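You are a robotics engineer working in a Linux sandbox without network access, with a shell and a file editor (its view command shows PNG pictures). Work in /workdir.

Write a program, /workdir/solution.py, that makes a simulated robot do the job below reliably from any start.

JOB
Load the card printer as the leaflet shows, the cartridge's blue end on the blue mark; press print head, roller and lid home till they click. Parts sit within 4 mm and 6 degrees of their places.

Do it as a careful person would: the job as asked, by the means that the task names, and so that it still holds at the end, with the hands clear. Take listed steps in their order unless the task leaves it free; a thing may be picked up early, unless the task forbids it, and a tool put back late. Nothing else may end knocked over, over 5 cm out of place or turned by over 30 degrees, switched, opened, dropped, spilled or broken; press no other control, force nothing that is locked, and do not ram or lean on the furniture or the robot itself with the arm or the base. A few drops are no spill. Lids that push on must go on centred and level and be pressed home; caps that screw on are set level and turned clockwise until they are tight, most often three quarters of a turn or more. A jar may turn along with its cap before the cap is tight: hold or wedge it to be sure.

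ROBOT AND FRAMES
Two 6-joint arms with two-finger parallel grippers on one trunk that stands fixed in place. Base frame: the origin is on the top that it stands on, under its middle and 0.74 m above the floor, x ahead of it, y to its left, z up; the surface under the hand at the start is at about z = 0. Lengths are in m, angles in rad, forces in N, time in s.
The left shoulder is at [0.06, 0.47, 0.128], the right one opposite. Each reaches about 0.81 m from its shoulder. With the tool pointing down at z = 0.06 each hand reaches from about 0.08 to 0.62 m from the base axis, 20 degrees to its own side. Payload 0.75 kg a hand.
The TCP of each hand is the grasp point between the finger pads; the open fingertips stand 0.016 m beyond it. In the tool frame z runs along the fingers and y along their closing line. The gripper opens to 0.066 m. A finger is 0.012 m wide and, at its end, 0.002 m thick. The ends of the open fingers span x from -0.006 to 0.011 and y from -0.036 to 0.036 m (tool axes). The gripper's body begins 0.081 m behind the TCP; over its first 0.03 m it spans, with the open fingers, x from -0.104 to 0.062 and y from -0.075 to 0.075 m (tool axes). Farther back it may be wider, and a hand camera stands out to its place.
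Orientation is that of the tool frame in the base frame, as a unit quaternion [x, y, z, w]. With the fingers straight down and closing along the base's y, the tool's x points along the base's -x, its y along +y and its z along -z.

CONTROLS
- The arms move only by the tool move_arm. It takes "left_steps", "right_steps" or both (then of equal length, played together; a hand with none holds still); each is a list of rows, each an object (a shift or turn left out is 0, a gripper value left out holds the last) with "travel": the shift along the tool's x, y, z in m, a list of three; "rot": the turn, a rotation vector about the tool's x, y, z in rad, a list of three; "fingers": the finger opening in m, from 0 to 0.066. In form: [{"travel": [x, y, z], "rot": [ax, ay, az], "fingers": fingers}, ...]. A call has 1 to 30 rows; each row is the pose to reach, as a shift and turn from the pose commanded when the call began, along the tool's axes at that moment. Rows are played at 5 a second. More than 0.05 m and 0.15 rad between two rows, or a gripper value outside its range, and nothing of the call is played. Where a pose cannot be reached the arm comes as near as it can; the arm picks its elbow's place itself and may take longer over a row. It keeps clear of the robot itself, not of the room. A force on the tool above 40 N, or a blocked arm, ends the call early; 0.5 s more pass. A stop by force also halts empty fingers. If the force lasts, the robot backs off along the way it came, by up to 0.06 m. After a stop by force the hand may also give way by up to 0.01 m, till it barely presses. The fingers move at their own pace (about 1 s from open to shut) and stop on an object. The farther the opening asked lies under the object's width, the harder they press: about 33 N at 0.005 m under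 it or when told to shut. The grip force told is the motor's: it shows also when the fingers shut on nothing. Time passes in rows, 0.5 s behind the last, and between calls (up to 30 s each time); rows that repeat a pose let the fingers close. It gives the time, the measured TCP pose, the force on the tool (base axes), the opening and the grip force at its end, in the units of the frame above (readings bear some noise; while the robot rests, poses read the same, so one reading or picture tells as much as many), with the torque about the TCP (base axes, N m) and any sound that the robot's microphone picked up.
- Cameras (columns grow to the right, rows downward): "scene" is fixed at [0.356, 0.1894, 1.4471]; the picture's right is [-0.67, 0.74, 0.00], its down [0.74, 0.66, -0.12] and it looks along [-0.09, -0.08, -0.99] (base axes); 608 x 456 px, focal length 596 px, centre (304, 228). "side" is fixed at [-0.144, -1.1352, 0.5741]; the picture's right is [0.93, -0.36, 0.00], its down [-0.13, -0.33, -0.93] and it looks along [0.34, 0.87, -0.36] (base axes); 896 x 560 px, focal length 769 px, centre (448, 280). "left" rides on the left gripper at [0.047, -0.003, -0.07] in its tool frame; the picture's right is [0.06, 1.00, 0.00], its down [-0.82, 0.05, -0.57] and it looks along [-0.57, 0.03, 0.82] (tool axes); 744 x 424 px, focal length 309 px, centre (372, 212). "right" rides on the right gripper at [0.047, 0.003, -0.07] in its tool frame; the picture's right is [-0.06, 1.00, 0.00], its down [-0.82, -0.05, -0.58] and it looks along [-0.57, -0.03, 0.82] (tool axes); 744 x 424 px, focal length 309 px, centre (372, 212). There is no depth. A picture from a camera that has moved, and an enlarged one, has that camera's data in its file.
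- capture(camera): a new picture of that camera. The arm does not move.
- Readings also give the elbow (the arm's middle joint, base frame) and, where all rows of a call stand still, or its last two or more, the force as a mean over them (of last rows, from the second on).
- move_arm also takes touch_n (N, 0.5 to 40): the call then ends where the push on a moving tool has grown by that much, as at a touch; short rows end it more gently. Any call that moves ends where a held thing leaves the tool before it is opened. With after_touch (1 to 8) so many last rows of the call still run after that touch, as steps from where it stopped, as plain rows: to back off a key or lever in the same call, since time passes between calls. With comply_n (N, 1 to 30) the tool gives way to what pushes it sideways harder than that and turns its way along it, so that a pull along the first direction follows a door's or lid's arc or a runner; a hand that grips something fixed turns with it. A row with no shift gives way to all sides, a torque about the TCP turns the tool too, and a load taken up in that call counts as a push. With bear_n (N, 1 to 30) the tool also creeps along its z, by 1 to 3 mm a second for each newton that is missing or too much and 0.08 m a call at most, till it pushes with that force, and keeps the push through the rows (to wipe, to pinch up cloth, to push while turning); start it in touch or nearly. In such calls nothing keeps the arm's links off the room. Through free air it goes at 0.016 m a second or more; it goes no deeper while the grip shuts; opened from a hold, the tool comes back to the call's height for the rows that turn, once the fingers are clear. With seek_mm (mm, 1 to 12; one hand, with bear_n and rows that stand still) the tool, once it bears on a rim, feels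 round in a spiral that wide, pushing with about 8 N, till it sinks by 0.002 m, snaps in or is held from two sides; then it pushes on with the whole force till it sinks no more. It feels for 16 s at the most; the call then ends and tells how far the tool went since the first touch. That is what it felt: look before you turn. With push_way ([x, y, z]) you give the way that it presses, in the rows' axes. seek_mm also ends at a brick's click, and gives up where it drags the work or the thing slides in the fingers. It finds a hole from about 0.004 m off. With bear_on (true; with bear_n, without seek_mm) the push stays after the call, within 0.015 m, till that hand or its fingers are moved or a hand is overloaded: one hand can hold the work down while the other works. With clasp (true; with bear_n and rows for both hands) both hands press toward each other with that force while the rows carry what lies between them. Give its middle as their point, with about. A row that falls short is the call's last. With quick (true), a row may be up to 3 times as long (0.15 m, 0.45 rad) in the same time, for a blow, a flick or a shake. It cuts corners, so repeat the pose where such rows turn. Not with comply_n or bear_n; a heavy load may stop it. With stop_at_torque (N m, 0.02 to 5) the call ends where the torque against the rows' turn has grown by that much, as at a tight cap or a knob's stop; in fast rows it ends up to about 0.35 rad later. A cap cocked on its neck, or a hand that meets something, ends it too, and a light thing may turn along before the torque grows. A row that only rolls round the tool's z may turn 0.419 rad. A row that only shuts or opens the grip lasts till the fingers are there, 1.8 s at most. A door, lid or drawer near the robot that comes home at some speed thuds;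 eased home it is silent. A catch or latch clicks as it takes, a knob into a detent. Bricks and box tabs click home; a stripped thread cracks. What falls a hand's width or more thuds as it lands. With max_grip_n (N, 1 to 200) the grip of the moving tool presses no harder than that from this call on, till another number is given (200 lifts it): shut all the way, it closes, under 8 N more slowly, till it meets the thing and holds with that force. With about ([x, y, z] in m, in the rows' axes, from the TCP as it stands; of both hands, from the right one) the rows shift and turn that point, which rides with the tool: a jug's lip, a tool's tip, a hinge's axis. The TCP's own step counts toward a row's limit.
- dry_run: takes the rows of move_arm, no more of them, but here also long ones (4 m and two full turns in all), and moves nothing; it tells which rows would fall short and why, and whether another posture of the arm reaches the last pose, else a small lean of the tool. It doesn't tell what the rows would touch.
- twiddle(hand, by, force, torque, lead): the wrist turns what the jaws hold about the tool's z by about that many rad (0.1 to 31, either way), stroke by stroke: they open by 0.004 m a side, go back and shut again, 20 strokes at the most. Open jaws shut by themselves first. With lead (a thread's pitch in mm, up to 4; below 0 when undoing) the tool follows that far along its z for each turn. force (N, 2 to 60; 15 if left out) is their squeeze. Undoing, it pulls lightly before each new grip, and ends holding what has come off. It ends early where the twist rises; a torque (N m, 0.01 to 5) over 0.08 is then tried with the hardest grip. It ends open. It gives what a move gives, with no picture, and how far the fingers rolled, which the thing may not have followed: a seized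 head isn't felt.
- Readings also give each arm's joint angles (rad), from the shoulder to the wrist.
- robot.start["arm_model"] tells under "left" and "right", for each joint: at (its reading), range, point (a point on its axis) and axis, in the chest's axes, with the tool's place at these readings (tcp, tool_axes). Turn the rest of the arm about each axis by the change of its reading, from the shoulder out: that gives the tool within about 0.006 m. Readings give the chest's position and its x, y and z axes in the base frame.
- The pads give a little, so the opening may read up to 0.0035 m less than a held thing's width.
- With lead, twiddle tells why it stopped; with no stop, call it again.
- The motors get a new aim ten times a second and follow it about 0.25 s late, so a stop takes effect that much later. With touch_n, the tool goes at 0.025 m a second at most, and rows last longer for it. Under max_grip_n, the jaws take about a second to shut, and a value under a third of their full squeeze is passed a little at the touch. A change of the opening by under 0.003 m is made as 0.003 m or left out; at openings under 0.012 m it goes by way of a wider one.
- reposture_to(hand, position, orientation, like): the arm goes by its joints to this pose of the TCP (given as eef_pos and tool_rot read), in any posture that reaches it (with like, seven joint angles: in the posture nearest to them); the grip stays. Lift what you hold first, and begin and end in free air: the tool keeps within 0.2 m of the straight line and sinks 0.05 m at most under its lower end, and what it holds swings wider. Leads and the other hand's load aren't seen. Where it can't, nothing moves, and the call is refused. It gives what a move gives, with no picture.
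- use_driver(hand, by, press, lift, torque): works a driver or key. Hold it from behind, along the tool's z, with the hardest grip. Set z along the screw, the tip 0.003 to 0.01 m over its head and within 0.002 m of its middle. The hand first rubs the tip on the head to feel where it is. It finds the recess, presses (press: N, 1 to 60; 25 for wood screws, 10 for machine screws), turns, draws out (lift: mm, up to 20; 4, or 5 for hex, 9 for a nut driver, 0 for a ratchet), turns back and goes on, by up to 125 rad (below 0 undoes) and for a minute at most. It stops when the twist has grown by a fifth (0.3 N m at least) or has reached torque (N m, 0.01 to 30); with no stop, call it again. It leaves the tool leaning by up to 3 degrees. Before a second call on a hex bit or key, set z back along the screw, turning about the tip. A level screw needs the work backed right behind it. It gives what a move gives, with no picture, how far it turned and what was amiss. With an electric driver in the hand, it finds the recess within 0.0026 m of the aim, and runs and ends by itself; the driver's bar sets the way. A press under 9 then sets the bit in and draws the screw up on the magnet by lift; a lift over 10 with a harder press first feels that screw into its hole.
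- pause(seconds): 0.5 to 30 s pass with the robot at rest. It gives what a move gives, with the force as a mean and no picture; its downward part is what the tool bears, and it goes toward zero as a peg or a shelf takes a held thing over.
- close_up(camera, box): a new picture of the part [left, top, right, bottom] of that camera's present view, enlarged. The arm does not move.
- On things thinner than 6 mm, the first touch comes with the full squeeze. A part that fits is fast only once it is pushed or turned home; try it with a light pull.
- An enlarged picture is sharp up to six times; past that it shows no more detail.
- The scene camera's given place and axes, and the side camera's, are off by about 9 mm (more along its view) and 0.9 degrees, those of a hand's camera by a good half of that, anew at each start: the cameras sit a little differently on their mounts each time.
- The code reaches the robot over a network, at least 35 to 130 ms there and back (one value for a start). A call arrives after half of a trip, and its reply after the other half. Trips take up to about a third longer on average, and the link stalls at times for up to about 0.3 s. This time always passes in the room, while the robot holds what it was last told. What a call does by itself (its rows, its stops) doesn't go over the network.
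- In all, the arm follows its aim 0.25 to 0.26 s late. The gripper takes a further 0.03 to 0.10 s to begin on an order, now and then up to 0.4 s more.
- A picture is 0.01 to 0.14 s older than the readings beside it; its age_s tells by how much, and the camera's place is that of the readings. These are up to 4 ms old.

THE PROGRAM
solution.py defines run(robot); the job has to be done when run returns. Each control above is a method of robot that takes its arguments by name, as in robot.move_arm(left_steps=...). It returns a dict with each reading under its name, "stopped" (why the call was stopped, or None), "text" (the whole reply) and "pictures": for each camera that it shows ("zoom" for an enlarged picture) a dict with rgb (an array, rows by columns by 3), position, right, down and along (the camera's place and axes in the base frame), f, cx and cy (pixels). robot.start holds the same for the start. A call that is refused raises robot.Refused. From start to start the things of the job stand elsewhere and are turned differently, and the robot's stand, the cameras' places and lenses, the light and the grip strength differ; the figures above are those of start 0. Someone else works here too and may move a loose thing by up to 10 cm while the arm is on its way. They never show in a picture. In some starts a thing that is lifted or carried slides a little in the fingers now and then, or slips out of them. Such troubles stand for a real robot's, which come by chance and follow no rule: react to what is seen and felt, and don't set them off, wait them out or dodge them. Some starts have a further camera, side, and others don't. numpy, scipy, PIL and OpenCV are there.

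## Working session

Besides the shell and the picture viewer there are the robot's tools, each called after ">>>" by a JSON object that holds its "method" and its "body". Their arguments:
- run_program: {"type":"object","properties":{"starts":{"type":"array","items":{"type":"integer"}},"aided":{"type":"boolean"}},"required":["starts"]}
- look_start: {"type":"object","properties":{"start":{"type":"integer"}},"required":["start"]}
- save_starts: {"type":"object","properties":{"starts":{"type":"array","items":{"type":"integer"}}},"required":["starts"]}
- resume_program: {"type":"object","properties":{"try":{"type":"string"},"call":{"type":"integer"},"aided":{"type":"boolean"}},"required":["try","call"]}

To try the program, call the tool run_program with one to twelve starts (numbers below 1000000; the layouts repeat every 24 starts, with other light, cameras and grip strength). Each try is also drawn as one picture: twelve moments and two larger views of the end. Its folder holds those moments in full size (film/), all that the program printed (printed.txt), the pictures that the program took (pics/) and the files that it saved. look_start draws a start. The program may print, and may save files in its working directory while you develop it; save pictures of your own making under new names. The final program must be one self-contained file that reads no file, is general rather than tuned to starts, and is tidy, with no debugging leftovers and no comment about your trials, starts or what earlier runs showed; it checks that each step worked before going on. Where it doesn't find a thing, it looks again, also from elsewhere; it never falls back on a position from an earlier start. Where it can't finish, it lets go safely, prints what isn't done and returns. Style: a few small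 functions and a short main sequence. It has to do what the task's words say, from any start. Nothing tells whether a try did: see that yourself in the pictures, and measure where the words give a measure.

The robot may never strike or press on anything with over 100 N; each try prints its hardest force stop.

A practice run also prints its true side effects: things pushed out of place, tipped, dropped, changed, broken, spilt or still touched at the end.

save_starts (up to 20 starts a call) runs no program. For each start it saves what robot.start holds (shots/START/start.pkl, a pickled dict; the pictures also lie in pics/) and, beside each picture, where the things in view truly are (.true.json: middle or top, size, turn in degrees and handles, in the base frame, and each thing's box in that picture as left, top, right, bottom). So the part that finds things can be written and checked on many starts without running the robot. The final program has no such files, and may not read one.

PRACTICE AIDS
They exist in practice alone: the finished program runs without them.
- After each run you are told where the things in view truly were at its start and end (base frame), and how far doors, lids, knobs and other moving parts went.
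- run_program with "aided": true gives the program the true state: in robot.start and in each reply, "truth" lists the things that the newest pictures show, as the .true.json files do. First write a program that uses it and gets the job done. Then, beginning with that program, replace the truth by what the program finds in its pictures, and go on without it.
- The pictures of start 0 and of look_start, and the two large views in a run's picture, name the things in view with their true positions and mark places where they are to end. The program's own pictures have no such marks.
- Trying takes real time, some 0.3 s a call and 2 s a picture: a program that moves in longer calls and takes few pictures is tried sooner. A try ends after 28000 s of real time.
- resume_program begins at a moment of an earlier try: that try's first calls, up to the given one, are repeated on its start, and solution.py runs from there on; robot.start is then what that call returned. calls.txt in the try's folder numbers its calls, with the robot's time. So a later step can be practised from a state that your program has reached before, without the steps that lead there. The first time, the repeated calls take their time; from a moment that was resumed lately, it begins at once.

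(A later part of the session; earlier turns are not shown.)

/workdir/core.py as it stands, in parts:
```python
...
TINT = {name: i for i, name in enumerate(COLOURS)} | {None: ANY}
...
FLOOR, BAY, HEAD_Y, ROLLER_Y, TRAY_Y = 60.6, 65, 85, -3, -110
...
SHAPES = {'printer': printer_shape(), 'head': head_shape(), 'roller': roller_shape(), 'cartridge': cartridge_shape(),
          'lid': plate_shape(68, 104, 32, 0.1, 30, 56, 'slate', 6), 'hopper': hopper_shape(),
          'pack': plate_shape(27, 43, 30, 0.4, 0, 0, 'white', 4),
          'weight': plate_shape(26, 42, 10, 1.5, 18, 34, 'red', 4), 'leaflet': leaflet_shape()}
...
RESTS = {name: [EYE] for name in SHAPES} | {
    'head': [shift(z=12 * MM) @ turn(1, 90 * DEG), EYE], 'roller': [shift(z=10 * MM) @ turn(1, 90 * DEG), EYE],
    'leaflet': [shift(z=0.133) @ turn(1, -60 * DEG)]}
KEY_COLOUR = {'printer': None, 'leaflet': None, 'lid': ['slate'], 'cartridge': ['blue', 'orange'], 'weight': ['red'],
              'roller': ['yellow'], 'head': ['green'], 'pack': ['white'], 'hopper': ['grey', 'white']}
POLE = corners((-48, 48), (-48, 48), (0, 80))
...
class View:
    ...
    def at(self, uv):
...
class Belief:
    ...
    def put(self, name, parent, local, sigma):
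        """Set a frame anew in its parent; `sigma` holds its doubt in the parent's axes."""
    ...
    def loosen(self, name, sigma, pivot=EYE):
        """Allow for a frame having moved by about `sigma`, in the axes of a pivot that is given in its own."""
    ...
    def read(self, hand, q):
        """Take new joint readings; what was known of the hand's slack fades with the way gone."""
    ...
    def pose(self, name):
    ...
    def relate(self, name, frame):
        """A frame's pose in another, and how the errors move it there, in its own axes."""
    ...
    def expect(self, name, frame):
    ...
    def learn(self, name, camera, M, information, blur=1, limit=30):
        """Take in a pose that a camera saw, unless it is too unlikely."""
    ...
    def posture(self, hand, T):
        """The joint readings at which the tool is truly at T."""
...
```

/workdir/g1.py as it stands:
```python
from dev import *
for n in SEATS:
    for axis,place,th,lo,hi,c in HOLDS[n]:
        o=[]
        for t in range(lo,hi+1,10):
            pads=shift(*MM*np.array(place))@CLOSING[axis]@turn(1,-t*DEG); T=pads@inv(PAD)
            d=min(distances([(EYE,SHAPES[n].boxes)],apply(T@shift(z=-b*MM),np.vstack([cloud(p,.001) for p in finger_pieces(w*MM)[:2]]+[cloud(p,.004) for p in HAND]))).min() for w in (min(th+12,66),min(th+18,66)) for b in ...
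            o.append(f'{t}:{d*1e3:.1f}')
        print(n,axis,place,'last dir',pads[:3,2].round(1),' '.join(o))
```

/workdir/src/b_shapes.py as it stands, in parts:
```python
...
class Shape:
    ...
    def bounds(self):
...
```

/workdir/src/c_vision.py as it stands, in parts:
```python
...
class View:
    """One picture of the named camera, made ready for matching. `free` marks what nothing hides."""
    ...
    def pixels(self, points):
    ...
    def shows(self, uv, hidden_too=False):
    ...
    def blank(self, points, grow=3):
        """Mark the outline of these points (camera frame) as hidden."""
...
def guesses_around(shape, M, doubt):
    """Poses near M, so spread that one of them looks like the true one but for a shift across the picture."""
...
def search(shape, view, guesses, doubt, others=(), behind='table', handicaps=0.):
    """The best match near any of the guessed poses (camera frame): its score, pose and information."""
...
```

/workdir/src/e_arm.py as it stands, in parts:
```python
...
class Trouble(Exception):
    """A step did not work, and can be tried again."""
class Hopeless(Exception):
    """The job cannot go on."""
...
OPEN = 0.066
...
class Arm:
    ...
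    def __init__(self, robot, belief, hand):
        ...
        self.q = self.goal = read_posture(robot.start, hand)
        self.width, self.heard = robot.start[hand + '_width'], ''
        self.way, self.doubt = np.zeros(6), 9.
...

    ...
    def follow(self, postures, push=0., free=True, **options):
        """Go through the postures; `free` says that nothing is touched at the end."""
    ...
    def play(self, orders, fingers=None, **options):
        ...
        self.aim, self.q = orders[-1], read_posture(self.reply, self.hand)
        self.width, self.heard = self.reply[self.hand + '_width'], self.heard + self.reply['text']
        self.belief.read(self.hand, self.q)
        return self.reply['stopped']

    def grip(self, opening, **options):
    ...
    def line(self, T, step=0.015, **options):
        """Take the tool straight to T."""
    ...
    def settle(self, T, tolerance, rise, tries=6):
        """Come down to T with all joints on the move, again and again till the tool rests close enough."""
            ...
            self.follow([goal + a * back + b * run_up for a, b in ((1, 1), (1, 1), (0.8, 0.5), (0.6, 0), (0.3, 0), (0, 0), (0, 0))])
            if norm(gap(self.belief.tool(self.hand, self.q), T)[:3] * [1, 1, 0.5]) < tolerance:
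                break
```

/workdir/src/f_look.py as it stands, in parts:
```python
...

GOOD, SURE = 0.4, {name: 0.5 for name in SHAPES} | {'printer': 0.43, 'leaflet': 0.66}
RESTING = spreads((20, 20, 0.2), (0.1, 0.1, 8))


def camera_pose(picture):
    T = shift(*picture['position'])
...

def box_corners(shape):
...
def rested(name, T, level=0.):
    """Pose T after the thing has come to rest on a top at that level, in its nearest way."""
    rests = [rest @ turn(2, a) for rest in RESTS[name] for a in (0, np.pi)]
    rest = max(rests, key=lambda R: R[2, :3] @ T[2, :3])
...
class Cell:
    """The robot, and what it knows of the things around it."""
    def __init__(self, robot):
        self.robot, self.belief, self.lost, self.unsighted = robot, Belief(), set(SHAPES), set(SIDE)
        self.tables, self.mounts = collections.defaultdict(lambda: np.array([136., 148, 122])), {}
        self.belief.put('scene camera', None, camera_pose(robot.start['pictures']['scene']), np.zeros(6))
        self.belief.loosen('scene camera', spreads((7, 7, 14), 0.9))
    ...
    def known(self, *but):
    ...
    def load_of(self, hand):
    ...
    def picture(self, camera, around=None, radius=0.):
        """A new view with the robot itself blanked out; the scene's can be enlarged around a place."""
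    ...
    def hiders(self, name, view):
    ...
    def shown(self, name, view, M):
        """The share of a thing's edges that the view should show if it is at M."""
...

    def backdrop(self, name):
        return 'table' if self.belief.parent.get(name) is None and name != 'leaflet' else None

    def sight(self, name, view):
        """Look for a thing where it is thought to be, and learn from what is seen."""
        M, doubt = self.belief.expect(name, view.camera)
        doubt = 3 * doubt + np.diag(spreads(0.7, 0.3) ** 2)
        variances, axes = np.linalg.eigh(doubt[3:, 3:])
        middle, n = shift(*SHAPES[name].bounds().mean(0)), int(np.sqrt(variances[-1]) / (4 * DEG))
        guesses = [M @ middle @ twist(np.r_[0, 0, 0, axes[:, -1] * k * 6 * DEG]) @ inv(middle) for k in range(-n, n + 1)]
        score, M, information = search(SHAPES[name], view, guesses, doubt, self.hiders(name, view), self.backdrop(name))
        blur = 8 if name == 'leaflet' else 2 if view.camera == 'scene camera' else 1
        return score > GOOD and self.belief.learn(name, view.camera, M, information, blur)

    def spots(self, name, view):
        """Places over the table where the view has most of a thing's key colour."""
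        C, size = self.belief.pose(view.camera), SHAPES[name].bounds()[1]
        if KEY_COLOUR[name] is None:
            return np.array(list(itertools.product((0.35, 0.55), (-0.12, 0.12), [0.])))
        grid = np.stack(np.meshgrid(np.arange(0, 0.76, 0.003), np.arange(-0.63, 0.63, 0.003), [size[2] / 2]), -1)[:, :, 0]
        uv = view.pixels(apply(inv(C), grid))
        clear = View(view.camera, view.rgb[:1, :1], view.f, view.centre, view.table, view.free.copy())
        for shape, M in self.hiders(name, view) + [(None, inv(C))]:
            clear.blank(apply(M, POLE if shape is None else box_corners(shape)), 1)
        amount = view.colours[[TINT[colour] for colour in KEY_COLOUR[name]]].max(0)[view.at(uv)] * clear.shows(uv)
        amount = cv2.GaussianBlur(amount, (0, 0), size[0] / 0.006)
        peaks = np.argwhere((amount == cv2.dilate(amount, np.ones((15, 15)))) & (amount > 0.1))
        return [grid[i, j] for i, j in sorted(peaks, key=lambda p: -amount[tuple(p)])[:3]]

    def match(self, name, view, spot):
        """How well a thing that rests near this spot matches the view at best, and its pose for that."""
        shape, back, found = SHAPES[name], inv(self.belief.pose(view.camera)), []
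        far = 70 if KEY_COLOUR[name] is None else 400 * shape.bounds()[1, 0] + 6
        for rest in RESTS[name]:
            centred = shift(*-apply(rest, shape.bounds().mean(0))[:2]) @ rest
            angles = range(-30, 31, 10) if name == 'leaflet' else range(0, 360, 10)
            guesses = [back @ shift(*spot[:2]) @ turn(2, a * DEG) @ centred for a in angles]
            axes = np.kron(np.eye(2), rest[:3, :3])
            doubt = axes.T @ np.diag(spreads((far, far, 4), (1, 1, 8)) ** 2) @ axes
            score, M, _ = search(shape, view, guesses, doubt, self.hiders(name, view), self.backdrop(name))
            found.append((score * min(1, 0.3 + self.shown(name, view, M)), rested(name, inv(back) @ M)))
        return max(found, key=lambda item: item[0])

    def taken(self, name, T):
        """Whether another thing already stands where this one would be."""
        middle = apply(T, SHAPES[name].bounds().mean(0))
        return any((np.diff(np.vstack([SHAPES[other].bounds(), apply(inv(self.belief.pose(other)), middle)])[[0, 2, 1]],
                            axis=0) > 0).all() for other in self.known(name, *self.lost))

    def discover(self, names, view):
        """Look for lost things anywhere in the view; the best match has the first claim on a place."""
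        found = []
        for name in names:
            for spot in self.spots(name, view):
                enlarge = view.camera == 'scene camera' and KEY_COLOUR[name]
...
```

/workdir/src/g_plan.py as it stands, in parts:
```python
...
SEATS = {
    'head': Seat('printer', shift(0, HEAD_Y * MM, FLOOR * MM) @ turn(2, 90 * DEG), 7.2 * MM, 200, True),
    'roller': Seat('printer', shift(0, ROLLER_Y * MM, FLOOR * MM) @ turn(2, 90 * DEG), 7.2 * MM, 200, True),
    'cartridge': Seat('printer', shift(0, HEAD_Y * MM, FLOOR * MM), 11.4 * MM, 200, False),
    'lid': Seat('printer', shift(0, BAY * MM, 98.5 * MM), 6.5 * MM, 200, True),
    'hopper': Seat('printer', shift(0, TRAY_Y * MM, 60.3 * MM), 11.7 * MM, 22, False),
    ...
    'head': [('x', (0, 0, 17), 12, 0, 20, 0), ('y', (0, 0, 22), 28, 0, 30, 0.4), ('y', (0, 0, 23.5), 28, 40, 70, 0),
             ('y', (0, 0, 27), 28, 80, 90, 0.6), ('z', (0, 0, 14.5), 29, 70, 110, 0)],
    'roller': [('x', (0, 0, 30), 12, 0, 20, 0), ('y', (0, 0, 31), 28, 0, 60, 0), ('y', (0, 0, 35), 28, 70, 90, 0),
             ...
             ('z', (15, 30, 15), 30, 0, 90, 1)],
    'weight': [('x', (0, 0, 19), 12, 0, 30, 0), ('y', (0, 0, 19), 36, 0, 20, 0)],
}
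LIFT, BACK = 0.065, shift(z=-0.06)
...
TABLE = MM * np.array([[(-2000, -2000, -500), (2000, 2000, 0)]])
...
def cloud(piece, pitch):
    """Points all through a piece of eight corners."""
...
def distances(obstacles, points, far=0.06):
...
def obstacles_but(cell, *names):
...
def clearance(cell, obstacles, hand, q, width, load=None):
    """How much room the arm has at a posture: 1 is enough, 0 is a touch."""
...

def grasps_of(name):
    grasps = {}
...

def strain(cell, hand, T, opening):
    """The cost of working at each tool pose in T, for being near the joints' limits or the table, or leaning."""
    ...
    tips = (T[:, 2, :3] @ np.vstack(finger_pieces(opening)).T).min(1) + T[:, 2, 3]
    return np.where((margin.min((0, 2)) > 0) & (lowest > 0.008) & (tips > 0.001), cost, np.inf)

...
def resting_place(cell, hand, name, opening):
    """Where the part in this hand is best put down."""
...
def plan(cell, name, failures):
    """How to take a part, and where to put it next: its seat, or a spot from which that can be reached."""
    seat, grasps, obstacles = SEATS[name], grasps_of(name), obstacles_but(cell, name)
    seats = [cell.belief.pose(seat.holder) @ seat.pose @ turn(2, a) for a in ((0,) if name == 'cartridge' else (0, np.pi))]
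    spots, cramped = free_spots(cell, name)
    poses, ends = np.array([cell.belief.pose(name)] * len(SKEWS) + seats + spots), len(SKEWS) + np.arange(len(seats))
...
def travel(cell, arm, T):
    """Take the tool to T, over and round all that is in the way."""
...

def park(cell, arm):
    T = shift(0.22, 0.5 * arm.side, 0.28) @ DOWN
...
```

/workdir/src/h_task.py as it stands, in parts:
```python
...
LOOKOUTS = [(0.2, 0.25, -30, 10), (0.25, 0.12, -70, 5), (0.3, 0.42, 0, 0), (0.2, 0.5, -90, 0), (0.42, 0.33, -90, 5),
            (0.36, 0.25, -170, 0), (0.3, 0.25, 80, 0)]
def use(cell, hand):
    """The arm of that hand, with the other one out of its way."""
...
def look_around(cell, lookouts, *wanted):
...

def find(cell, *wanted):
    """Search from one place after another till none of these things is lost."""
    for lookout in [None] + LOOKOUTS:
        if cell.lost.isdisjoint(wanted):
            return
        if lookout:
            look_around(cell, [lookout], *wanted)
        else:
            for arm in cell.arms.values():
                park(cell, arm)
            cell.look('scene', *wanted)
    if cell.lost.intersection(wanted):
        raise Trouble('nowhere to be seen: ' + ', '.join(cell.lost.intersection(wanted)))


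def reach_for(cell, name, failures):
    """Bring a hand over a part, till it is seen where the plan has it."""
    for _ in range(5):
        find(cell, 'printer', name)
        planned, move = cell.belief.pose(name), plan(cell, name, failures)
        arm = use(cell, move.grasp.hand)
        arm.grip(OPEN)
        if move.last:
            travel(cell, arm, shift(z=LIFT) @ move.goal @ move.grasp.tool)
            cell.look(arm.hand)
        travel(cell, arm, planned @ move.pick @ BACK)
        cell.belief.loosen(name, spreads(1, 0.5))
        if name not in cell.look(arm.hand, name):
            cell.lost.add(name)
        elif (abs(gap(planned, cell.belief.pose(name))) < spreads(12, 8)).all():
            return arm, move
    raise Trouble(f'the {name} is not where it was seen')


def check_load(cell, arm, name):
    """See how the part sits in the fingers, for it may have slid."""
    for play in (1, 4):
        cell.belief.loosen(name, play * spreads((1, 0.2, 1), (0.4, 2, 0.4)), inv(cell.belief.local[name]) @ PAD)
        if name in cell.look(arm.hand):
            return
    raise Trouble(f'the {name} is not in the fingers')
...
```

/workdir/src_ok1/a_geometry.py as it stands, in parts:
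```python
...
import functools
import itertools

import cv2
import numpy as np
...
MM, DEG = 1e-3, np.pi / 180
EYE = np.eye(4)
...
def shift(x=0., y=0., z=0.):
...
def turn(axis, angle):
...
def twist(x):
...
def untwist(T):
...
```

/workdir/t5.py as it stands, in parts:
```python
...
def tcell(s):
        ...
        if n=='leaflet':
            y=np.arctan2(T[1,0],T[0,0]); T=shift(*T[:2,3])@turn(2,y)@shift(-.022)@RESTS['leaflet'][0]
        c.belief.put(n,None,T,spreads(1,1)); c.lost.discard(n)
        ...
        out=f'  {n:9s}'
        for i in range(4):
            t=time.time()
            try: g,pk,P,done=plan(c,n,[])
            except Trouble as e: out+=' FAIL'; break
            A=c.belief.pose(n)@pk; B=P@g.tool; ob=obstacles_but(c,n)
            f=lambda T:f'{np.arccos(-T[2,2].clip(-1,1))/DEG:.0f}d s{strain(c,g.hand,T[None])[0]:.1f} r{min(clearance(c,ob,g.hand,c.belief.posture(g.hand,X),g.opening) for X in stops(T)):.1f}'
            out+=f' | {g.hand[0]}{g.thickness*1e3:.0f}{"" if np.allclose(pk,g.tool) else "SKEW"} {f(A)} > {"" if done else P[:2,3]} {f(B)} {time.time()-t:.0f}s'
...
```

```bash
cd /workdir && cat > ed.py <<'E'
def sub(path, old, new):
    path='/workdir/src/'+path; s=open(path).read(); assert s.count(old)==1, (path, s.count(old), old[:70]); open(path,'w').write(s.replace(old,new))
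def cut(path, a, b, new):
    path='/workdir/src/'+path; s=open(path).read(); i=s.index(a); j=s.index(b,i) if b else len(s); open(path,'w').write(s[:i]+new+s[j:])
E
python3 - <<'E'
from ed import *
f='f_look.py'
cut(f,"GOOD, SURE","def camera_pose",'''GOOD, SURE = 0.4, {name: 0.5 for name in SHAPES} | {'printer': 0.43, 'leaflet': 0.66}
RESTING, FALLEN, HELD = spreads((20, 20, 0.2), (0.1, 0.1, 8)), spreads(7, 8), spreads((1.2, 0.4, 1.5), (0.6, 1.3, 0.6))


''')
sub(f,"for rest in RESTS[name] for a in (0, np.pi)]","for rest, _ in RESTS[name] for a in (0, np.pi)]")
cut(f,"    def backdrop","    def spots",'''    def sight(self, name, view):
        """Look for a thing where it is thought to be, and learn from what is seen."""
        shape, (M, doubt) = SHAPES[name], self.belief.expect(name, view.camera)
        doubt = 3 * doubt + np.diag(spreads(0.7, 0.3) ** 2)
        score, M, information = search(shape, view, guesses_around(shape, M, doubt), doubt, self.hiders(name, view),
                                       'table' if self.belief.pose(name)[2, 3] < 0.05 else None)
        blur = 8 if name == 'leaflet' else 2 if view.camera == 'scene camera' else 1
        return score > (SURE[name] if name in self.lost else GOOD) and self.belief.learn(name, view.camera, M, information, blur)

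    def hold(self, name, arm, local):
        arm.hold = local
        self.belief.put(name, arm.hand, local, np.zeros(6))
        self.belief.loosen(name, HELD, inv(local) @ PAD)

    def sight_load(self, name, arm, view):
        """See how a part sits in the fingers; it is taken to have slid or swung only where that fits clearly better."""
        hand, pivot = self.belief.relate(arm.hand, view.camera)[0], adjoint(inv(arm.hold) @ PAD)
        down = (self.belief.pose(arm.hand) @ PAD)[2, :3] * [-MM, 0, -MM]
        slips = list(itertools.product(range(-8, 17, 4), range(-36, 37, 6)))
        guesses = [hand @ PAD @ shift(*mm * down) @ turn(1, degrees * DEG) @ inv(PAD) @ arm.hold for mm, degrees in slips]
        handicaps = [0.03 * any(slip) + 0.003 * abs(slip[0]) + 0.004 * abs(slip[1]) for slip in slips]
        score, M, information = search(SHAPES[name], view, guesses, pivot * HELD ** 2 @ pivot.T, (), None, handicaps)
        slip = untwist(inv(hand @ PAD) @ M @ inv(arm.hold) @ PAD) * [1, 0, 1, 0, 1, 0]
        if score > GOOD:
            self.hold(name, arm, PAD @ twist(slip * (norm(slip / HELD) > 2.5)) @ inv(PAD) @ arm.hold)
            self.belief.learn(name, view.camera, M, information)
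        return score > GOOD

''')
cut(f,"    def spots",None,'''    def spots(self, name, view):
        """Places on the table where the view has most of a thing's key colour, and the place on the printer where it fell."""
        C, size = self.belief.pose(view.camera), SHAPES[name].bounds()[1]
        if KEY_COLOUR[name] is None:
            return np.array(list(itertools.product((0.35, 0.55), (-0.12, 0.12), [0.])))
        grid = np.stack(np.meshgrid(np.arange(0, 0.76, 0.003), np.arange(-0.63, 0.63, 0.003), [0.]), -1)[:, :, 0]
        uv = view.pixels(apply(inv(C), grid + [0, 0, size[2] / 2]))
        clear = View(view.camera, view.rgb[:1, :1], view.f, view.centre, view.table, view.free.copy())
        for shape, M in self.hiders(name, view) + [(None, inv(C))]:
            clear.blank(apply(M, POLE if shape is None else box_corners(shape)), 1)
        amount = view.colours[[TINT[colour] for colour in KEY_COLOUR[name]]].max(0)[view.at(uv)] * clear.shows(uv)
        amount = cv2.GaussianBlur(amount, (0, 0), size[0] / 0.006)
        peaks = np.argwhere((amount == cv2.dilate(amount, np.ones((15, 15)))) & (amount > 0.1))
        spots = [grid[i, j] for i, j in sorted(peaks, key=lambda p: -amount[tuple(p)])[:3]]
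        if name in self.known() and self.belief.pose(name)[2, 3] > 0.05:
            spots.append(np.r_[self.belief.pose(name)[:2, 3], (FLOOR + 4) * MM])
        return spots

    def match(self, name, view, spot):
        """How well a thing that rests near this spot matches the view at best, and its pose for that."""
        shape, back, found = SHAPES[name], inv(self.belief.pose(view.camera)), []
        far = 70 if KEY_COLOUR[name] is None else 400 * shape.bounds()[1, 0] + (25 if spot[2] else 6)
        sigma = spreads((far, far, 4), (6, 6, 8) if spot[2] else (1, 1, 8))
        for rest, rarity in RESTS[name]:
            centred = shift(*-apply(rest, shape.bounds().mean(0))[:2]) @ rest
            angles = range(-30, 31, 10) if name == 'leaflet' else range(0, 360, 10)
            guesses = [back @ shift(*spot) @ turn(2, a * DEG) @ centred for a in angles]
            axes = np.kron(np.eye(2), rest[:3, :3])
            score, M, _ = search(shape, view, guesses, axes.T * sigma ** 2 @ axes, self.hiders(name, view),
                                 None if spot[2] or name == 'leaflet' else 'table', rarity)
            T = inv(back) @ M
            found.append((score * min(1, 0.3 + self.shown(name, view, M)), T if spot[2] else rested(name, T)))
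        return max(found, key=lambda item: item[0])

    def taken(self, name, T):
        """Whether another thing already stands where this one would be."""
        middle = apply(T, SHAPES[name].bounds().mean(0))
        return any((np.diff(np.vstack([SHAPES[other].bounds(), apply(inv(self.belief.pose(other)), middle)])[[0, 2, 1]],
                            axis=0) > 0).all() for other in self.known(name, *self.lost))

    def discover(self, names, view):
        """Look for lost things anywhere in the view; the best match has the first claim on a place."""
        found = []
        for name in names:
            for spot in self.spots(name, view):
                enlarge = view.camera == 'scene camera' and KEY_COLOUR[name]
                close = self.picture('scene', spot, 0.06 + SHAPES[name].bounds().max()) if enlarge else view
                found.append((*self.match(name, close, spot), name, close, spot[2] > 0))
        for score, T, name, close, raised in sorted(found, key=lambda item: -item[0]):
            if score > SURE[name] and name in self.lost and (raised or not self.taken(name, T)):
                self.belief.put(name, None, T, FALLEN / 2 if raised else RESTING)
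                self.lost.discard(name)
                if not self.sight(name, close):
                    self.lost.add(name)

    def look(self, camera, *wanted, around=None, radius=0.):
        """Take a picture, check on all things in it and search it for the wanted ones. Gives those that were seen."""
        view, load, seen = self.picture(camera, around, radius), self.load_of(camera), set()
        if load and self.sight_load(load, self.arms[camera], view):
            seen.add(load)
        for name in self.known(*map(self.load_of, SIDE)):
            share = self.shown(name, view, self.belief.relate(name, view.camera)[0])
            if share > 0.25 and self.sight(name, view):
                seen.add(name)
                self.lost.discard(name)
            elif share > 0.7 and self.belief.parent[name] is None:
                self.lost.add(name)
        missing = self.lost.intersection(wanted)
        for group in (['printer'], ['leaflet'], list(SHAPES)[1:-1]):
            self.discover([name for name in group if name in missing], view)
        return (seen | missing) - self.lost
''')
sub(f,"        self.tables, self.mounts = collections.defaultdict(lambda: np.array([136., 148, 122])), {}\n","        self.tables, self.mounts, self.clicked = collections.defaultdict(lambda: np.array([136., 148, 122])), {}, set()\n")
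e='e_arm.py'
sub(e,"self.width, self.heard = robot.start[hand + '_width'], ''","self.width, self.clicked, self.hold = robot.start[hand + '_width'], False, None")
sub(e,"""        self.width, self.heard = self.reply[self.hand + '_width'], self.heard + self.reply['text']
""","""        self.width = self.reply[self.hand + '_width']
        self.clicked |= bool(re.search('heard:.*(snap|click)', self.reply['text']))
""")
sub(e,"""            if norm(gap(self.belief.tool(self.hand, self.q), T)[:3] * [1, 1, 0.5]) < tolerance:
                break
""","""            miss = gap(self.belief.tool(self.hand, self.q), T)[:3]
            if norm(miss * [1, 1, 0.5]) < tolerance or miss[2] < -5 * MM:
                break

    def holds(self, thickness):
        return abs(self.width + 0.8 * MM - thickness) < min(3 * MM, 0.45 * thickness)
""")
sub('a_geometry.py',"import itertools\n","import itertools\nimport re\n")
h='h_task.py'
cut(h,"def find(",None,'''def find(cell, *wanted):
    """Search from one place after another till none of these things is lost."""
    if cell.lost.intersection(wanted):
        park(cell, *cell.arms.values())
        cell.look('scene', *SHAPES)
    for lookout in LOOKOUTS:
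        if cell.lost.intersection(wanted):
            look_around(cell, [lookout], *wanted)
    return cell.lost.isdisjoint(wanted)


def seat_near(cell, name, T):
    """The part's pose in its holder when it is seated, whichever way round is nearer to pose T."""
    return min(seat_poses(name), key=lambda S: norm(gap(cell.belief.pose(SEATS[name].holder) @ S, T)))


def seated(cell, name):
    """Whether the part is known to sit in its place; if so, it is from then on kept as a part of its holder."""
    belief, seat = cell.belief, SEATS[name]
    if name in cell.lost or seat.clicks and name not in cell.clicked:
        return False
    M, doubt = belief.expect(name, seat.holder)
    off = abs(gap(seat_near(cell, name, belief.pose(name)), M)) + np.sqrt(np.diag(doubt))
    if (off > spreads((4, 4, 3.5), 4.5)).any():
        return False
    belief.put(name, seat.holder, M, spreads(0.8, 0.8))
    return True


def fallen(cell, name):
    """Note that a part is somewhere under where it was last thought to be."""
    T, obstacles = cell.belief.pose(name), obstacles_but(cell, name) + [(EYE, TABLE)]
    points = apply(T, cloud(box_corners(SHAPES[name]) * [0.85, 0.85, 1], 0.005))
    T = shift(z=-next(h for h in itertools.count(0, 0.002) if distances(obstacles, points - [0, 0, h]).min() < 0)) @ T
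    cell.belief.put(name, None, *((T, FALLEN) if T[2, 3] > 0.05 else (rested(name, T), RESTING)))
    cell.lost.add(name)


def reach_for(cell, name, failures):
    """Bring a hand over a part, till it is seen where the plan has it."""
    for _ in range(5):
        if not find(cell, 'printer', name):
            raise Hopeless('nowhere to be seen: ' + ', '.join(cell.lost.intersection(['printer', name])))
        planned, move = cell.belief.pose(name), plan(cell, name, failures)
        arm = use(cell, move.grasp.hand)
        arm.grip(OPEN)
        if move.last:
            travel(cell, arm, shift(z=LIFT) @ move.goal @ move.grasp.tool)
            cell.look(arm.hand)
        travel(cell, arm, planned @ move.pick @ BACK)
        cell.belief.loosen(name, spreads((3, 3, 0.7), (0.3, 0.3, 2)), inv(planned) @ shift(*planned[:3, 3]))
        if name not in cell.look(arm.hand, name):
            cell.lost.add(name)
        elif (abs(gap(planned, cell.belief.pose(name))) < spreads(12, 8)).all():
            return arm, move
    raise Trouble(f'the {name} is not where it was seen')


def pick_up(cell, arm, name, move):
    belief, grasp = cell.belief, move.grasp
    arm.grip(grasp.opening)
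    arm.line(belief.pose(name) @ move.pick @ shift(z=-0.025))
    if name not in cell.look(arm.hand):
        raise Trouble(f'the {name} has gone')
    T = belief.pose(name) @ move.pick
    arm.settle(T, 1.5 * MM, 0.028)
    miss = untwist(inv(belief.pose(arm.hand) @ PAD) @ T @ PAD)
    if norm(miss[:3]) > 5 * MM:
        raise Trouble(f'the fingers do not get round the {name}')
    arm.grip(0., max_grip_n=SEATS[name].grip)
    if not arm.holds(grasp.thickness):
        raise Trouble(f'the fingers missed the {name}')
    cell.hold(name, arm, PAD @ twist(miss * [1, 0, 1, 0, 1, 0]) @ inv(PAD) @ inv(grasp.tool))
    cell.clicked.discard(name)
    arm.line(shift(z=LIFT) @ T)


class Carry:
    """A part in a hand, on its way to a pose in its holder (None: on the table)."""

    def __init__(self, cell, name, grasp, holder, goal):
        self.cell, self.name, self.grasp, self.holder, self.goal = cell, name, grasp, holder, goal
        self.belief, self.arm, self.aside = cell.belief, cell.arms[grasp.hand], EYE

    def tool(self, height):
        return shift(z=height) @ self.aside @ self.belief.pose(self.holder) @ self.goal @ inv(self.belief.local[self.name])

    def off(self):
        return gap(self.aside @ self.belief.pose(self.holder) @ self.goal, self.belief.pose(self.name))

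    def check(self):
        """See that the part is still held, how it sits, and that the hand can put it down like that."""
        if not self.arm.holds(self.grasp.thickness):
            raise Trouble(f'the {self.name} has slipped out')
        self.cell.look(self.arm.hand)
        T, hand = self.tool(0), self.arm.hand
        room = clearance(self.cell, obstacles_but(self.cell, self.name), hand, self.belief.posture(hand, T), self.arm.width)
        if room < 0 or np.isinf(strain(self.cell, hand, T[None], self.arm.width, 0.1)[0]):
            raise Trouble(f'the {self.name} has turned in the fingers')

    def arrive(self, height):
        self.check()
        travel(self.cell, self.arm, self.tool(max(LIFT, height + 0.01)))
        self.check()
        self.arm.line(self.tool(height))
        self.check()

    def let_go(self, pose, sigma):
        self.arm.follow([self.arm.q] * 2, free=False)
        self.arm.grip(self.grasp.opening)
        self.belief.put(self.name, self.holder, pose, sigma)
        self.arm.line(self.belief.pose(self.arm.hand) @ BACK)

    def set_down(self):
        self.arrive(14 * MM)
        for height in (7 * MM, 2 * MM, -2 * MM):
            self.arm.line(self.tool(height), 3 * MM, free=False)
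            if self.off()[2] > height + 3.5 * MM:
                break
        self.let_go(rested(self.name, self.belief.pose(self.name)), spreads((2, 2, 0.2), (0.1, 0.1, 3)))

    def line_up(self, height):
        for _ in range(3):
            self.arm.settle(self.tool(height), 0.8 * MM, 8 * MM)
            self.check()
            off = self.off()
            if abs(off[2] - height) < 2 * MM and norm(off[:2]) < 1.2 * MM and norm(off[3:]) < 1.5 * DEG:
                break

    def askew(self):
        return norm(self.off()[3:5]) > 3.5 * DEG

    def sinks_to(self, height):
        """Lower the part, feeling round where it catches. If it tips, the next try aims away from its high side."""
        for radius in (0, 2 * MM, 3.5 * MM):
            T = self.tool(height - MM)
            if radius:
                circle = [shift(radius * np.cos(a), radius * np.sin(a)) @ T for a in np.arange(9) * np.pi / 4]
                self.arm.follow([self.belief.posture(self.arm.hand, V) for V in circle + [T]], free=False)
            else:
                self.arm.line(T, 3 * MM, free=False)
            if self.arm.clicked:
                return True
            self.check()
            if self.askew():
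                self.aside = shift(*1.5 * MM * unit(np.cross(self.off()[3:], [0, 0, 1]))) @ self.aside
                return False
            if self.off()[2] < height + 3 * MM:
                return True
        return False

    def press(self):
        for force in (8, 14, 20, 25, 30):
            if not self.arm.clicked:
                T = self.tool(self.off()[2] - MM)
                self.arm.follow([self.belief.posture(self.arm.hand, T)] * 3, force, free=False)
        return self.arm.clicked

    def goes_in(self, seat):
        self.line_up(seat.depth + 2.5 * MM)
        if seat.clicks:
            self.sinks_to(0)
            return self.arm.clicked or not self.askew() and self.press()
        return self.sinks_to(max(0, seat.depth - 12 * MM)) and (seat.depth < 12 * MM or self.sinks_to(0))

    def insert(self):
        seat, self.arm.clicked = SEATS[self.name], False
        self.arrive(seat.depth + 0.012)
        for _ in range(3):
            if self.goes_in(seat):
                break
            self.arm.line(self.tool(seat.depth + 0.012))
            self.check()
        else:
            raise Trouble(f'the {self.name} does not go in')
        if seat.clicks:
            self.cell.clicked.add(self.name)
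        self.let_go(self.goal, spreads(0.6, 0.6) if seat.clicks else spreads(1.5, 2))
        if self.name not in self.cell.look(self.arm.hand) and not seat.clicks:
            fallen(self.cell, self.name)


def recover(cell, name, grasp):
    """Get the hand empty and clear, and the part back on the table if it is still held."""
    arm = cell.arms[grasp.hand]
    arm.follow([arm.q] * 8, free=False)
    if cell.load_of(arm.hand) and arm.holds(grasp.thickness):
        arm.line(shift(z=LIFT) @ cell.belief.pose(arm.hand))
        return Carry(cell, name, grasp, None, resting_place(cell, arm.hand, name, grasp.opening)).set_down()
    if cell.load_of(arm.hand):
        fallen(cell, name)
    arm.grip(max(grasp.opening, arm.width))
    if cell.belief.pose(arm.hand)[2, 3] < 0.2:
        arm.line(cell.belief.pose(arm.hand) @ BACK)
    cell.lost.add(name)


def load(cell, name):
    """Move a part, and move it again, till it is seen in its place."""
    failures, grasp, troubled = [], None, False
    for _ in range(14):
        try:
            if troubled and grasp:
                recover(cell, name, grasp)
            troubled, grasp = False, None
            if seated(cell, name):
                return
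            arm, move = reach_for(cell, name, failures)
            grasp = move.grasp
            if seated(cell, name):
                return
            pick_up(cell, arm, name, move)
            if move.last:
                Carry(cell, name, grasp, SEATS[name].holder, seat_near(cell, name, move.goal)).insert()
            else:
                Carry(cell, name, grasp, None, move.goal).set_down()
        except Trouble:
            troubled = True
            failures += [grasp] if grasp else []
    raise Hopeless(f'the {name} does not go into its place')


def run(robot):
    cell = Cell(robot)
    for hand in SIDE:
        cell.picture(hand)
    park(cell, *cell.arms.values())
    cell.look('scene', *SHAPES)
    look_around(cell, LOOKOUTS[:2], *SHAPES)
    find(cell, *SHAPES)
    for name in SEATS:
        load(cell, name)
    park(cell, *cell.arms.values())
''')
g='g_plan.py'
cut(g,"def park",None,'''def park(cell, *arms):
    for arm in arms:
        T = shift(0.22, 0.5 * arm.side, 0.28) @ DOWN
        if norm(gap(cell.belief.tool(arm.hand, arm.goal), T)[:3]) > 0.03:
            travel(cell, arm, T)
''')
sub(g,"def strain(cell, hand, T, opening):","def strain(cell, hand, T, opening, leeway=0.):")
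sub(g,"return np.where((margin.min((0, 2)) > 0) & (lowest > 0.008) & (tips > 0.001), cost, np.inf)","return np.where((margin.min((0, 2)) > -2 * leeway) & (lowest > 0.008 - 0.1 * leeway) & (tips > 0.001 - 0.1 * leeway), cost, np.inf)")
sub(g,"""    seats = [cell.belief.pose(seat.holder) @ seat.pose @ turn(2, a) for a in ((0,) if name == 'cartridge' else (0, np.pi))]
""","""    seats = [cell.belief.pose(seat.holder) @ pose for pose in seat_poses(name)]
""")
sub(g,"def grasps_of",'''def seat_poses(name):
    """The cartridge has its blue end on the blue mark; the other parts go in either way round."""
    return [SEATS[name].pose @ turn(2, a) for a in ((0,) if name == 'cartridge' else (0, np.pi))]


def grasps_of''')
E
sed -i "s/RESTS\['leaflet'\]\[0\]/RESTS['leaflet'][0][0]/; s/except Trouble as e/except Hopeless as e/; s/strain(c,g.hand,T\[None\])/strain(c,g.hand,T[None],g.opening)/; s/for i in range(4)/for i in range(5)/" t5.py
export OMP_NUM_THREADS=1; python3 build.py; (python3 t5.py 0 1 2 3 4 5 > a.txt 2>&1 &  sleep 2; python3 t5.py 6 7 8 9 10 11 > b.txt 2>&1; wait); cat a.txt b.txt | grep -E "START|head|roller|FAIL|SKEW|Error" | sed -E 's/ s[0-9.]+ r/ r/g; s/ +/ /g' | cut -c1-220
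```

```text
START 0
 head FAIL
 roller | l28 0d r1.3 > [0.53 0.48] 0d r2.0 1s | l28 50d r2.0 > [0.53 0.48] 40d r1.8 1s | l28 10d r2.0 > 10d r2.0 0s
START 1
 head | l28 30d r0.9 > [0.53 0.48] 60d r1.4 0s | l12 10d r2.0 > 10d r0.8 0s
 roller | r28 0d r1.7 > [ 0.33 -0.36] 0d r2.0 2s | r28 50d r1.3 > [ 0.29 -0.48] 40d r2.0 1s | r28 10d r2.0 > 10d r1.0 0s
START 2
 head | l28 30d r1.9 > [0.53 0.48] 60d r1.3 0s | l12 0d r2.0 > 0d r0.9 0s
 roller | l28 30d r1.3 > [0.53 0.48] 60d r1.7 1s | l28 20d r2.0 > 20d r2.0 0s
START 3
 head | l28 40d r2.0 > [0.33 0.48] 50d r2.0 1s | l12 0d r2.0 > 0d r0.9 0s
 roller | l28 50d r2.0 > [0.13 0.2 ] 40d r1.3 1s | l28 10d r2.0 > 10d r2.0 1s
 weight | l36SKEW 16d r0.4 > [0.17 0.04] 10d r1.1 3s | r12 10d r1.6 > 10d r1.3 0s
START 4
 head | l29 10d r1.4 > [0.53 0.48] 10d r2.0 1s | l28 50d r1.5 > [0.53 0.48] 40d r1.3 0s | l12 10d r2.0 > 10d r0.8 0s
 roller | r28 0d r0.9 > [ 0.53 -0.4 ] 0d r1.0 1s | r28 50d r1.1 > [ 0.53 -0.4 ] 40d r1.0 1s | r28 0d r2.0 > 0d r1.5 0s
START 5
 head | l29 0d r1.8 > [0.53 0.48] 0d r2.0 1s | l28 50d r1.2 > [0.53 0.48] 40d r1.8 0s | l12 10d r2.0 > 10d r0.8 0s
 roller | l28 0d r1.1 > [0.53 0.48] 0d r2.0 2s | l28 50d r2.0 > [ 0.13 -0.04] 40d r1.6 1s | r28 10d r0.9 > 10d r1.0 1s
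START 6
 head | l29 0d r2.0 > [0.53 0.48] 0d r2.0 1s | l28 50d r1.7 > [0.53 0.48] 40d r1.6 0s | l12 10d r2.0 > 10d r0.8 0s
 roller | l28 0d r1.5 > [0.13 0.16] 0d r2.0 2s | r28 30d r1.2 > [ 0.53 -0.48] 60d r2.0 1s | r28 10d r2.0 > 10d r1.0 0s
START 7
 head | l29 10d r2.0 > [0.41 0.48] 10d r2.0 1s | l28 50d r2.0 > [0.41 0.48] 40d r2.0 0s | l12 0d r2.0 > 0d r0.9 0s
 roller | l28 10d r0.9 > [0.41 0.48] 10d r2.0 1s | l28 50d r2.0 > [0.41 0.48] 40d r2.0 1s | l28 10d r2.0 > 10d r2.0 1s
START 8
 head | r28SKEW 12d r0.4 > [ 0.17 -0.24] 0d r2.0 2s | r28 50d r1.4 > [ 0.13 -0.28] 40d r1.0 0s | r28 20d r2.0 > 20d r1.3 0s
 roller | l28 10d r1.0 > [0.33 0.48] 10d r2.0 2s | l28 40d r2.0 > [0.13 0.04] 50d r0.8 1s | r28 0d r0.7 > 0d r1.5 1s
START 9
 head | l28 20d r1.8 > [0.53 0.48] 20d r2.0 1s | l28 50d r2.0 > [0.53 0.48] 40d r2.0 0s | l12 0d r2.0 > 0d r0.9 0s
 roller | l28 10d r2.0 > [0.53 0.48] 10d r2.0 1s | l28 50d r2.0 > [ 0.13 -0.04] 40d r1.3 1s | r28 10d r0.9 > 10d r1.0 0s
START 10
 head | l29 0d r1.3 > [0.53 0.48] 0d r2.0 0s | l28 50d r1.8 > [0.53 0.48] 40d r1.5 0s | l12 0d r2.0 > 0d r0.9 0s
 roller | l28 40d r0.9 > [0.53 0.48] 50d r2.0 1s | l28 10d r2.0 > 10d r2.0 1s
START 11
 head | l28 30d r1.2 > [0.53 0.48] 60d r1.3 0s | l12 10d r2.0 > 10d r0.8 0s
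 roller | l28 0d r1.0 > [0.53 0.48] 0d r2.0 1s | l28 50d r2.0 > [ 0.13 -0.16] 40d r1.3 1s | r28 10d r2.0 > 10d r1.0 0s
```

```bash
cd /workdir && python3 - <<'E'
from ed import *
g='g_plan.py'
sub(g,"('z', (0, 0, 14.5), 29, 70, 110, 0)],","('z', (0, 0, 14.5), 29, 70, 110, 0),\n             ('z', (0, 27, 7.1), 14.2, 60, 90, 0.6), ('z', (0, -27, 7.1), 14.2, 90, 120, 0.6), ('y', (0, 0, 4.5), 60, 80, 130, 1.5)],")
sub(g,"('y', (0, 0, 19), 36, 0, 20, 0)],","('y', (0, 0, 19), 36, 0, 20, 0), ('y', (0, 0, 22), 36, 30, 50, 0.2),\n               ('x', (0, 6, 21), 12, 40, 50, 0.2)],")
E
export OMP_NUM_THREADS=1; python3 g1.py | grep -E "head|weight"; (python3 t5.py 0 3 > a.txt 2>&1 &  sleep 2; python3 t5.py 8 > b.txt 2>&1; wait); cat a.txt b.txt | sed -E 's/ s[0-9.]+ r/ r/g; s/ +/ /g' | cut -c1-220; python3 lst.py | grep -A9 -E "START (3|8) " | cut -c1-100
```

```text
head x (0, 0, 17) last dir [ 0.   0.3 -0.9] 0:5.3 10:4.5 20:3.8
head y (0, 0, 22) last dir [ 0.5  0.  -0.9] 0:5.1 10:4.3 20:3.6 30:3.0
head y (0, 0, 23.5) last dir [ 0.9  0.  -0.3] 40:4.0 50:3.7 60:3.6 70:3.7
head y (0, 0, 27) last dir [1. 0. 0.] 80:4.7 90:2.5
head z (0, 0, 14.5) last dir [0.9 0.3 0. ] 70:6.0 80:6.0 90:6.0 100:6.0 110:6.0
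head z (0, 27, 7.1) last dir [1. 0. 0.] 60:6.0 70:6.0 80:5.4 90:3.8
head z (0, -27, 7.1) last dir [0.9 0.5 0. ] 90:3.8 100:5.4 110:6.0 120:6.0
head y (0, 0, 4.5) last dir [0.8 0.  0.6] 80:3.0 90:3.0 100:3.0 110:3.0 120:3.0 130:3.0
weight x (0, 0, 19) last dir [ 0.   0.5 -0.9] 0:6.0 10:5.5 20:4.8 30:4.2
weight y (0, 0, 19) last dir [ 0.3  0.  -0.9] 0:6.0 10:5.5 20:4.8
weight y (0, 0, 22) last dir [ 0.8  0.  -0.6] 30:6.0 40:6.0 50:6.0
weight x (0, 6, 21) last dir [ 0.   0.8 -0.6] 40:5.7 50:5.4
START 0
 head | l60 0d r0.7 > [0.41 0.48] 0d r2.0 2s | l28 50d r2.0 > [0.41 0.48] 40d r2.0 1s | l12 0d r2.0 > 0d r0.9 1s
 roller | l28 0d r1.3 > [0.53 0.48] 0d r2.0 1s | l28 50d r2.0 > [0.53 0.48] 40d r1.8 1s | l28 10d r2.0 > 10d r2.0 0s
 cartridge | l12 0d r2.0 > 0d r2.0 0s
 lid | r12 20d r1.6 > 20d r1.7 0s
 hopper | r3 0d r1.1 > 0d r2.0 0s
 pack | l54 10d r2.0 > [0.13 0.04] 10d r0.8 2s | r54 0d r0.7 > 0d r0.7 1s
 weight | l36 10d r2.0 > [0.13 0.08] 10d r1.1 2s | r12 10d r1.5 > 10d r1.3 0s
START 3
 head | l28 40d r2.0 > [0.33 0.48] 50d r2.0 1s | l12 0d r2.0 > 0d r0.9 1s
 roller | l28 50d r2.0 > [0.13 0.2 ] 40d r1.3 1s | l28 10d r2.0 > 10d r2.0 1s
 cartridge | l34 0d r2.0 > 0d r2.0 0s
 lid | r12 40d r2.0 > [0.13 0.2 ] 40d r1.0 0s | l12 10d r2.0 > 10d r1.5 0s
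 hopper | r3 0d r1.9 > 0d r2.0 0s
 pack | l54 0d r2.0 > [0.17 0.04] 0d r2.0 1s | r54 0d r1.9 > 0d r0.7 1s
 weight | l36SKEW 16d r0.4 > [0.17 0.04] 10d r1.1 4s | r12 10d r1.6 > 10d r1.3 0s
START 8
 head | r14SKEW 16d r0.6 > [ 0.13 -0.28] 10d r2.0 4s | r28 40d r2.0 > [ 0.21 -0.28] 50d r0.7 1s | r28 20d r1.5 > 20d r1.3 0s
 roller | l28 10d r1.0 > [0.33 0.48] 10d r2.0 2s | l28 40d r2.0 > [0.13 0.04] 50d r0.8 1s | r28 0d r0.7 > 0d r1.5 1s
 cartridge | l34 20d r2.0 > 20d r2.0 0s
 lid | r12 20d r2.0 > 20d r1.7 0s
 hopper | r3 0d r2.0 > 0d r2.0 0s
 pack | l54 10d r1.3 > [ 0.17 -0.04] 10d r1.6 1s | r54 0d r1.9 > 0d r0.7 1s
 weight | l12 0d r2.0 > [0.17 0.04] 0d r1.9 0s | r12 0d r1.9 > 0d r1.5 0s
START 3 ['scene', 'right', 'left', 'side'] [0.3394, 0.29, 0.2791] [0.2843, -0.0341, 0.2374] [-0.1624
   blank card pack        [0.386, 0.304, 0.015] [0.086, 0.054, 0.03] -64.0 0 [0.0, 0.03] 
   card hopper            [0.116, -0.07, 0.028] [0.094, 0.062, 0.056] 145.0 0 [0.0, 0.056] 
   card printer           [0.355, 0.035, 0.053] [0.35, 0.15, 0.105] -90.0 0 [0.0, 0.105] 
   card printer leaflet   [0.634, 0.04, 0.133] [0.42, 0.193, 0.265] -90.0 0 [0.0, 0.265] 
   card weight            [0.487, 0.113, 0.017] [0.084, 0.052, 0.034] 101.0 0 [0.0, 0.034] 
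   cleaning roller        [0.599, 0.456, 0.01] [0.02, 0.066, 0.044] 99.0 90 [0.0, 0.02] 
   print head             [0.168, 0.317, 0.012] [0.024, 0.06, 0.029] -140.0 90 [0.0, 0.024] 
   printer lid            [0.444, -0.347, 0.028] [0.208, 0.136, 0.056] 96.0 0 [0.0, 0.056] 
   ribbon cartridge       [0.56, 0.34, 0.031] [0.12, 0.076, 0.062] 77.0 0 [0.0, 0.062] 
--
START 8 ['scene', 'right', 'left', 'side'] [0.278, 0.0796, 0.2766] [0.3221, -0.1429, 0.2386] [-0.007
   blank card pack        [0.195, 0.195, 0.015] [0.086, 0.054, 0.03] -59.0 0 [0.0, 0.03] 
   card hopper            [0.169, -0.117, 0.028] [0.094, 0.062, 0.056] 91.0 0 [0.0, 0.056] 
   card printer           [0.355, -0.065, 0.053] [0.35, 0.15, 0.105] -90.0 0 [0.0, 0.105] 
   card printer leaflet   [0.625, -0.045, 0.133] [0.42, 0.193, 0.265] -90.0 0 [0.0, 0.265] 
   card weight            [0.4, 0.332, 0.017] [0.084, 0.052, 0.034] 16.0 0 [0.0, 0.034] 
   cleaning roller        [0.153, 0.047, 0.01] [0.02, 0.066, 0.044] 15.0 90 [0.0, 0.02] 
   print head             [0.486, -0.078, 0.012] [0.024, 0.06, 0.029] -20.0 90 [0.0, 0.024] 
   printer lid            [0.398, -0.387, 0.028] [0.208, 0.136, 0.056] 169.0 0 [0.0, 0.056] 
   ribbon cartridge       [0.384, 0.211, 0.031] [0.12, 0.076, 0.062] -18.0 0 [0.0, 0.062] 
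```

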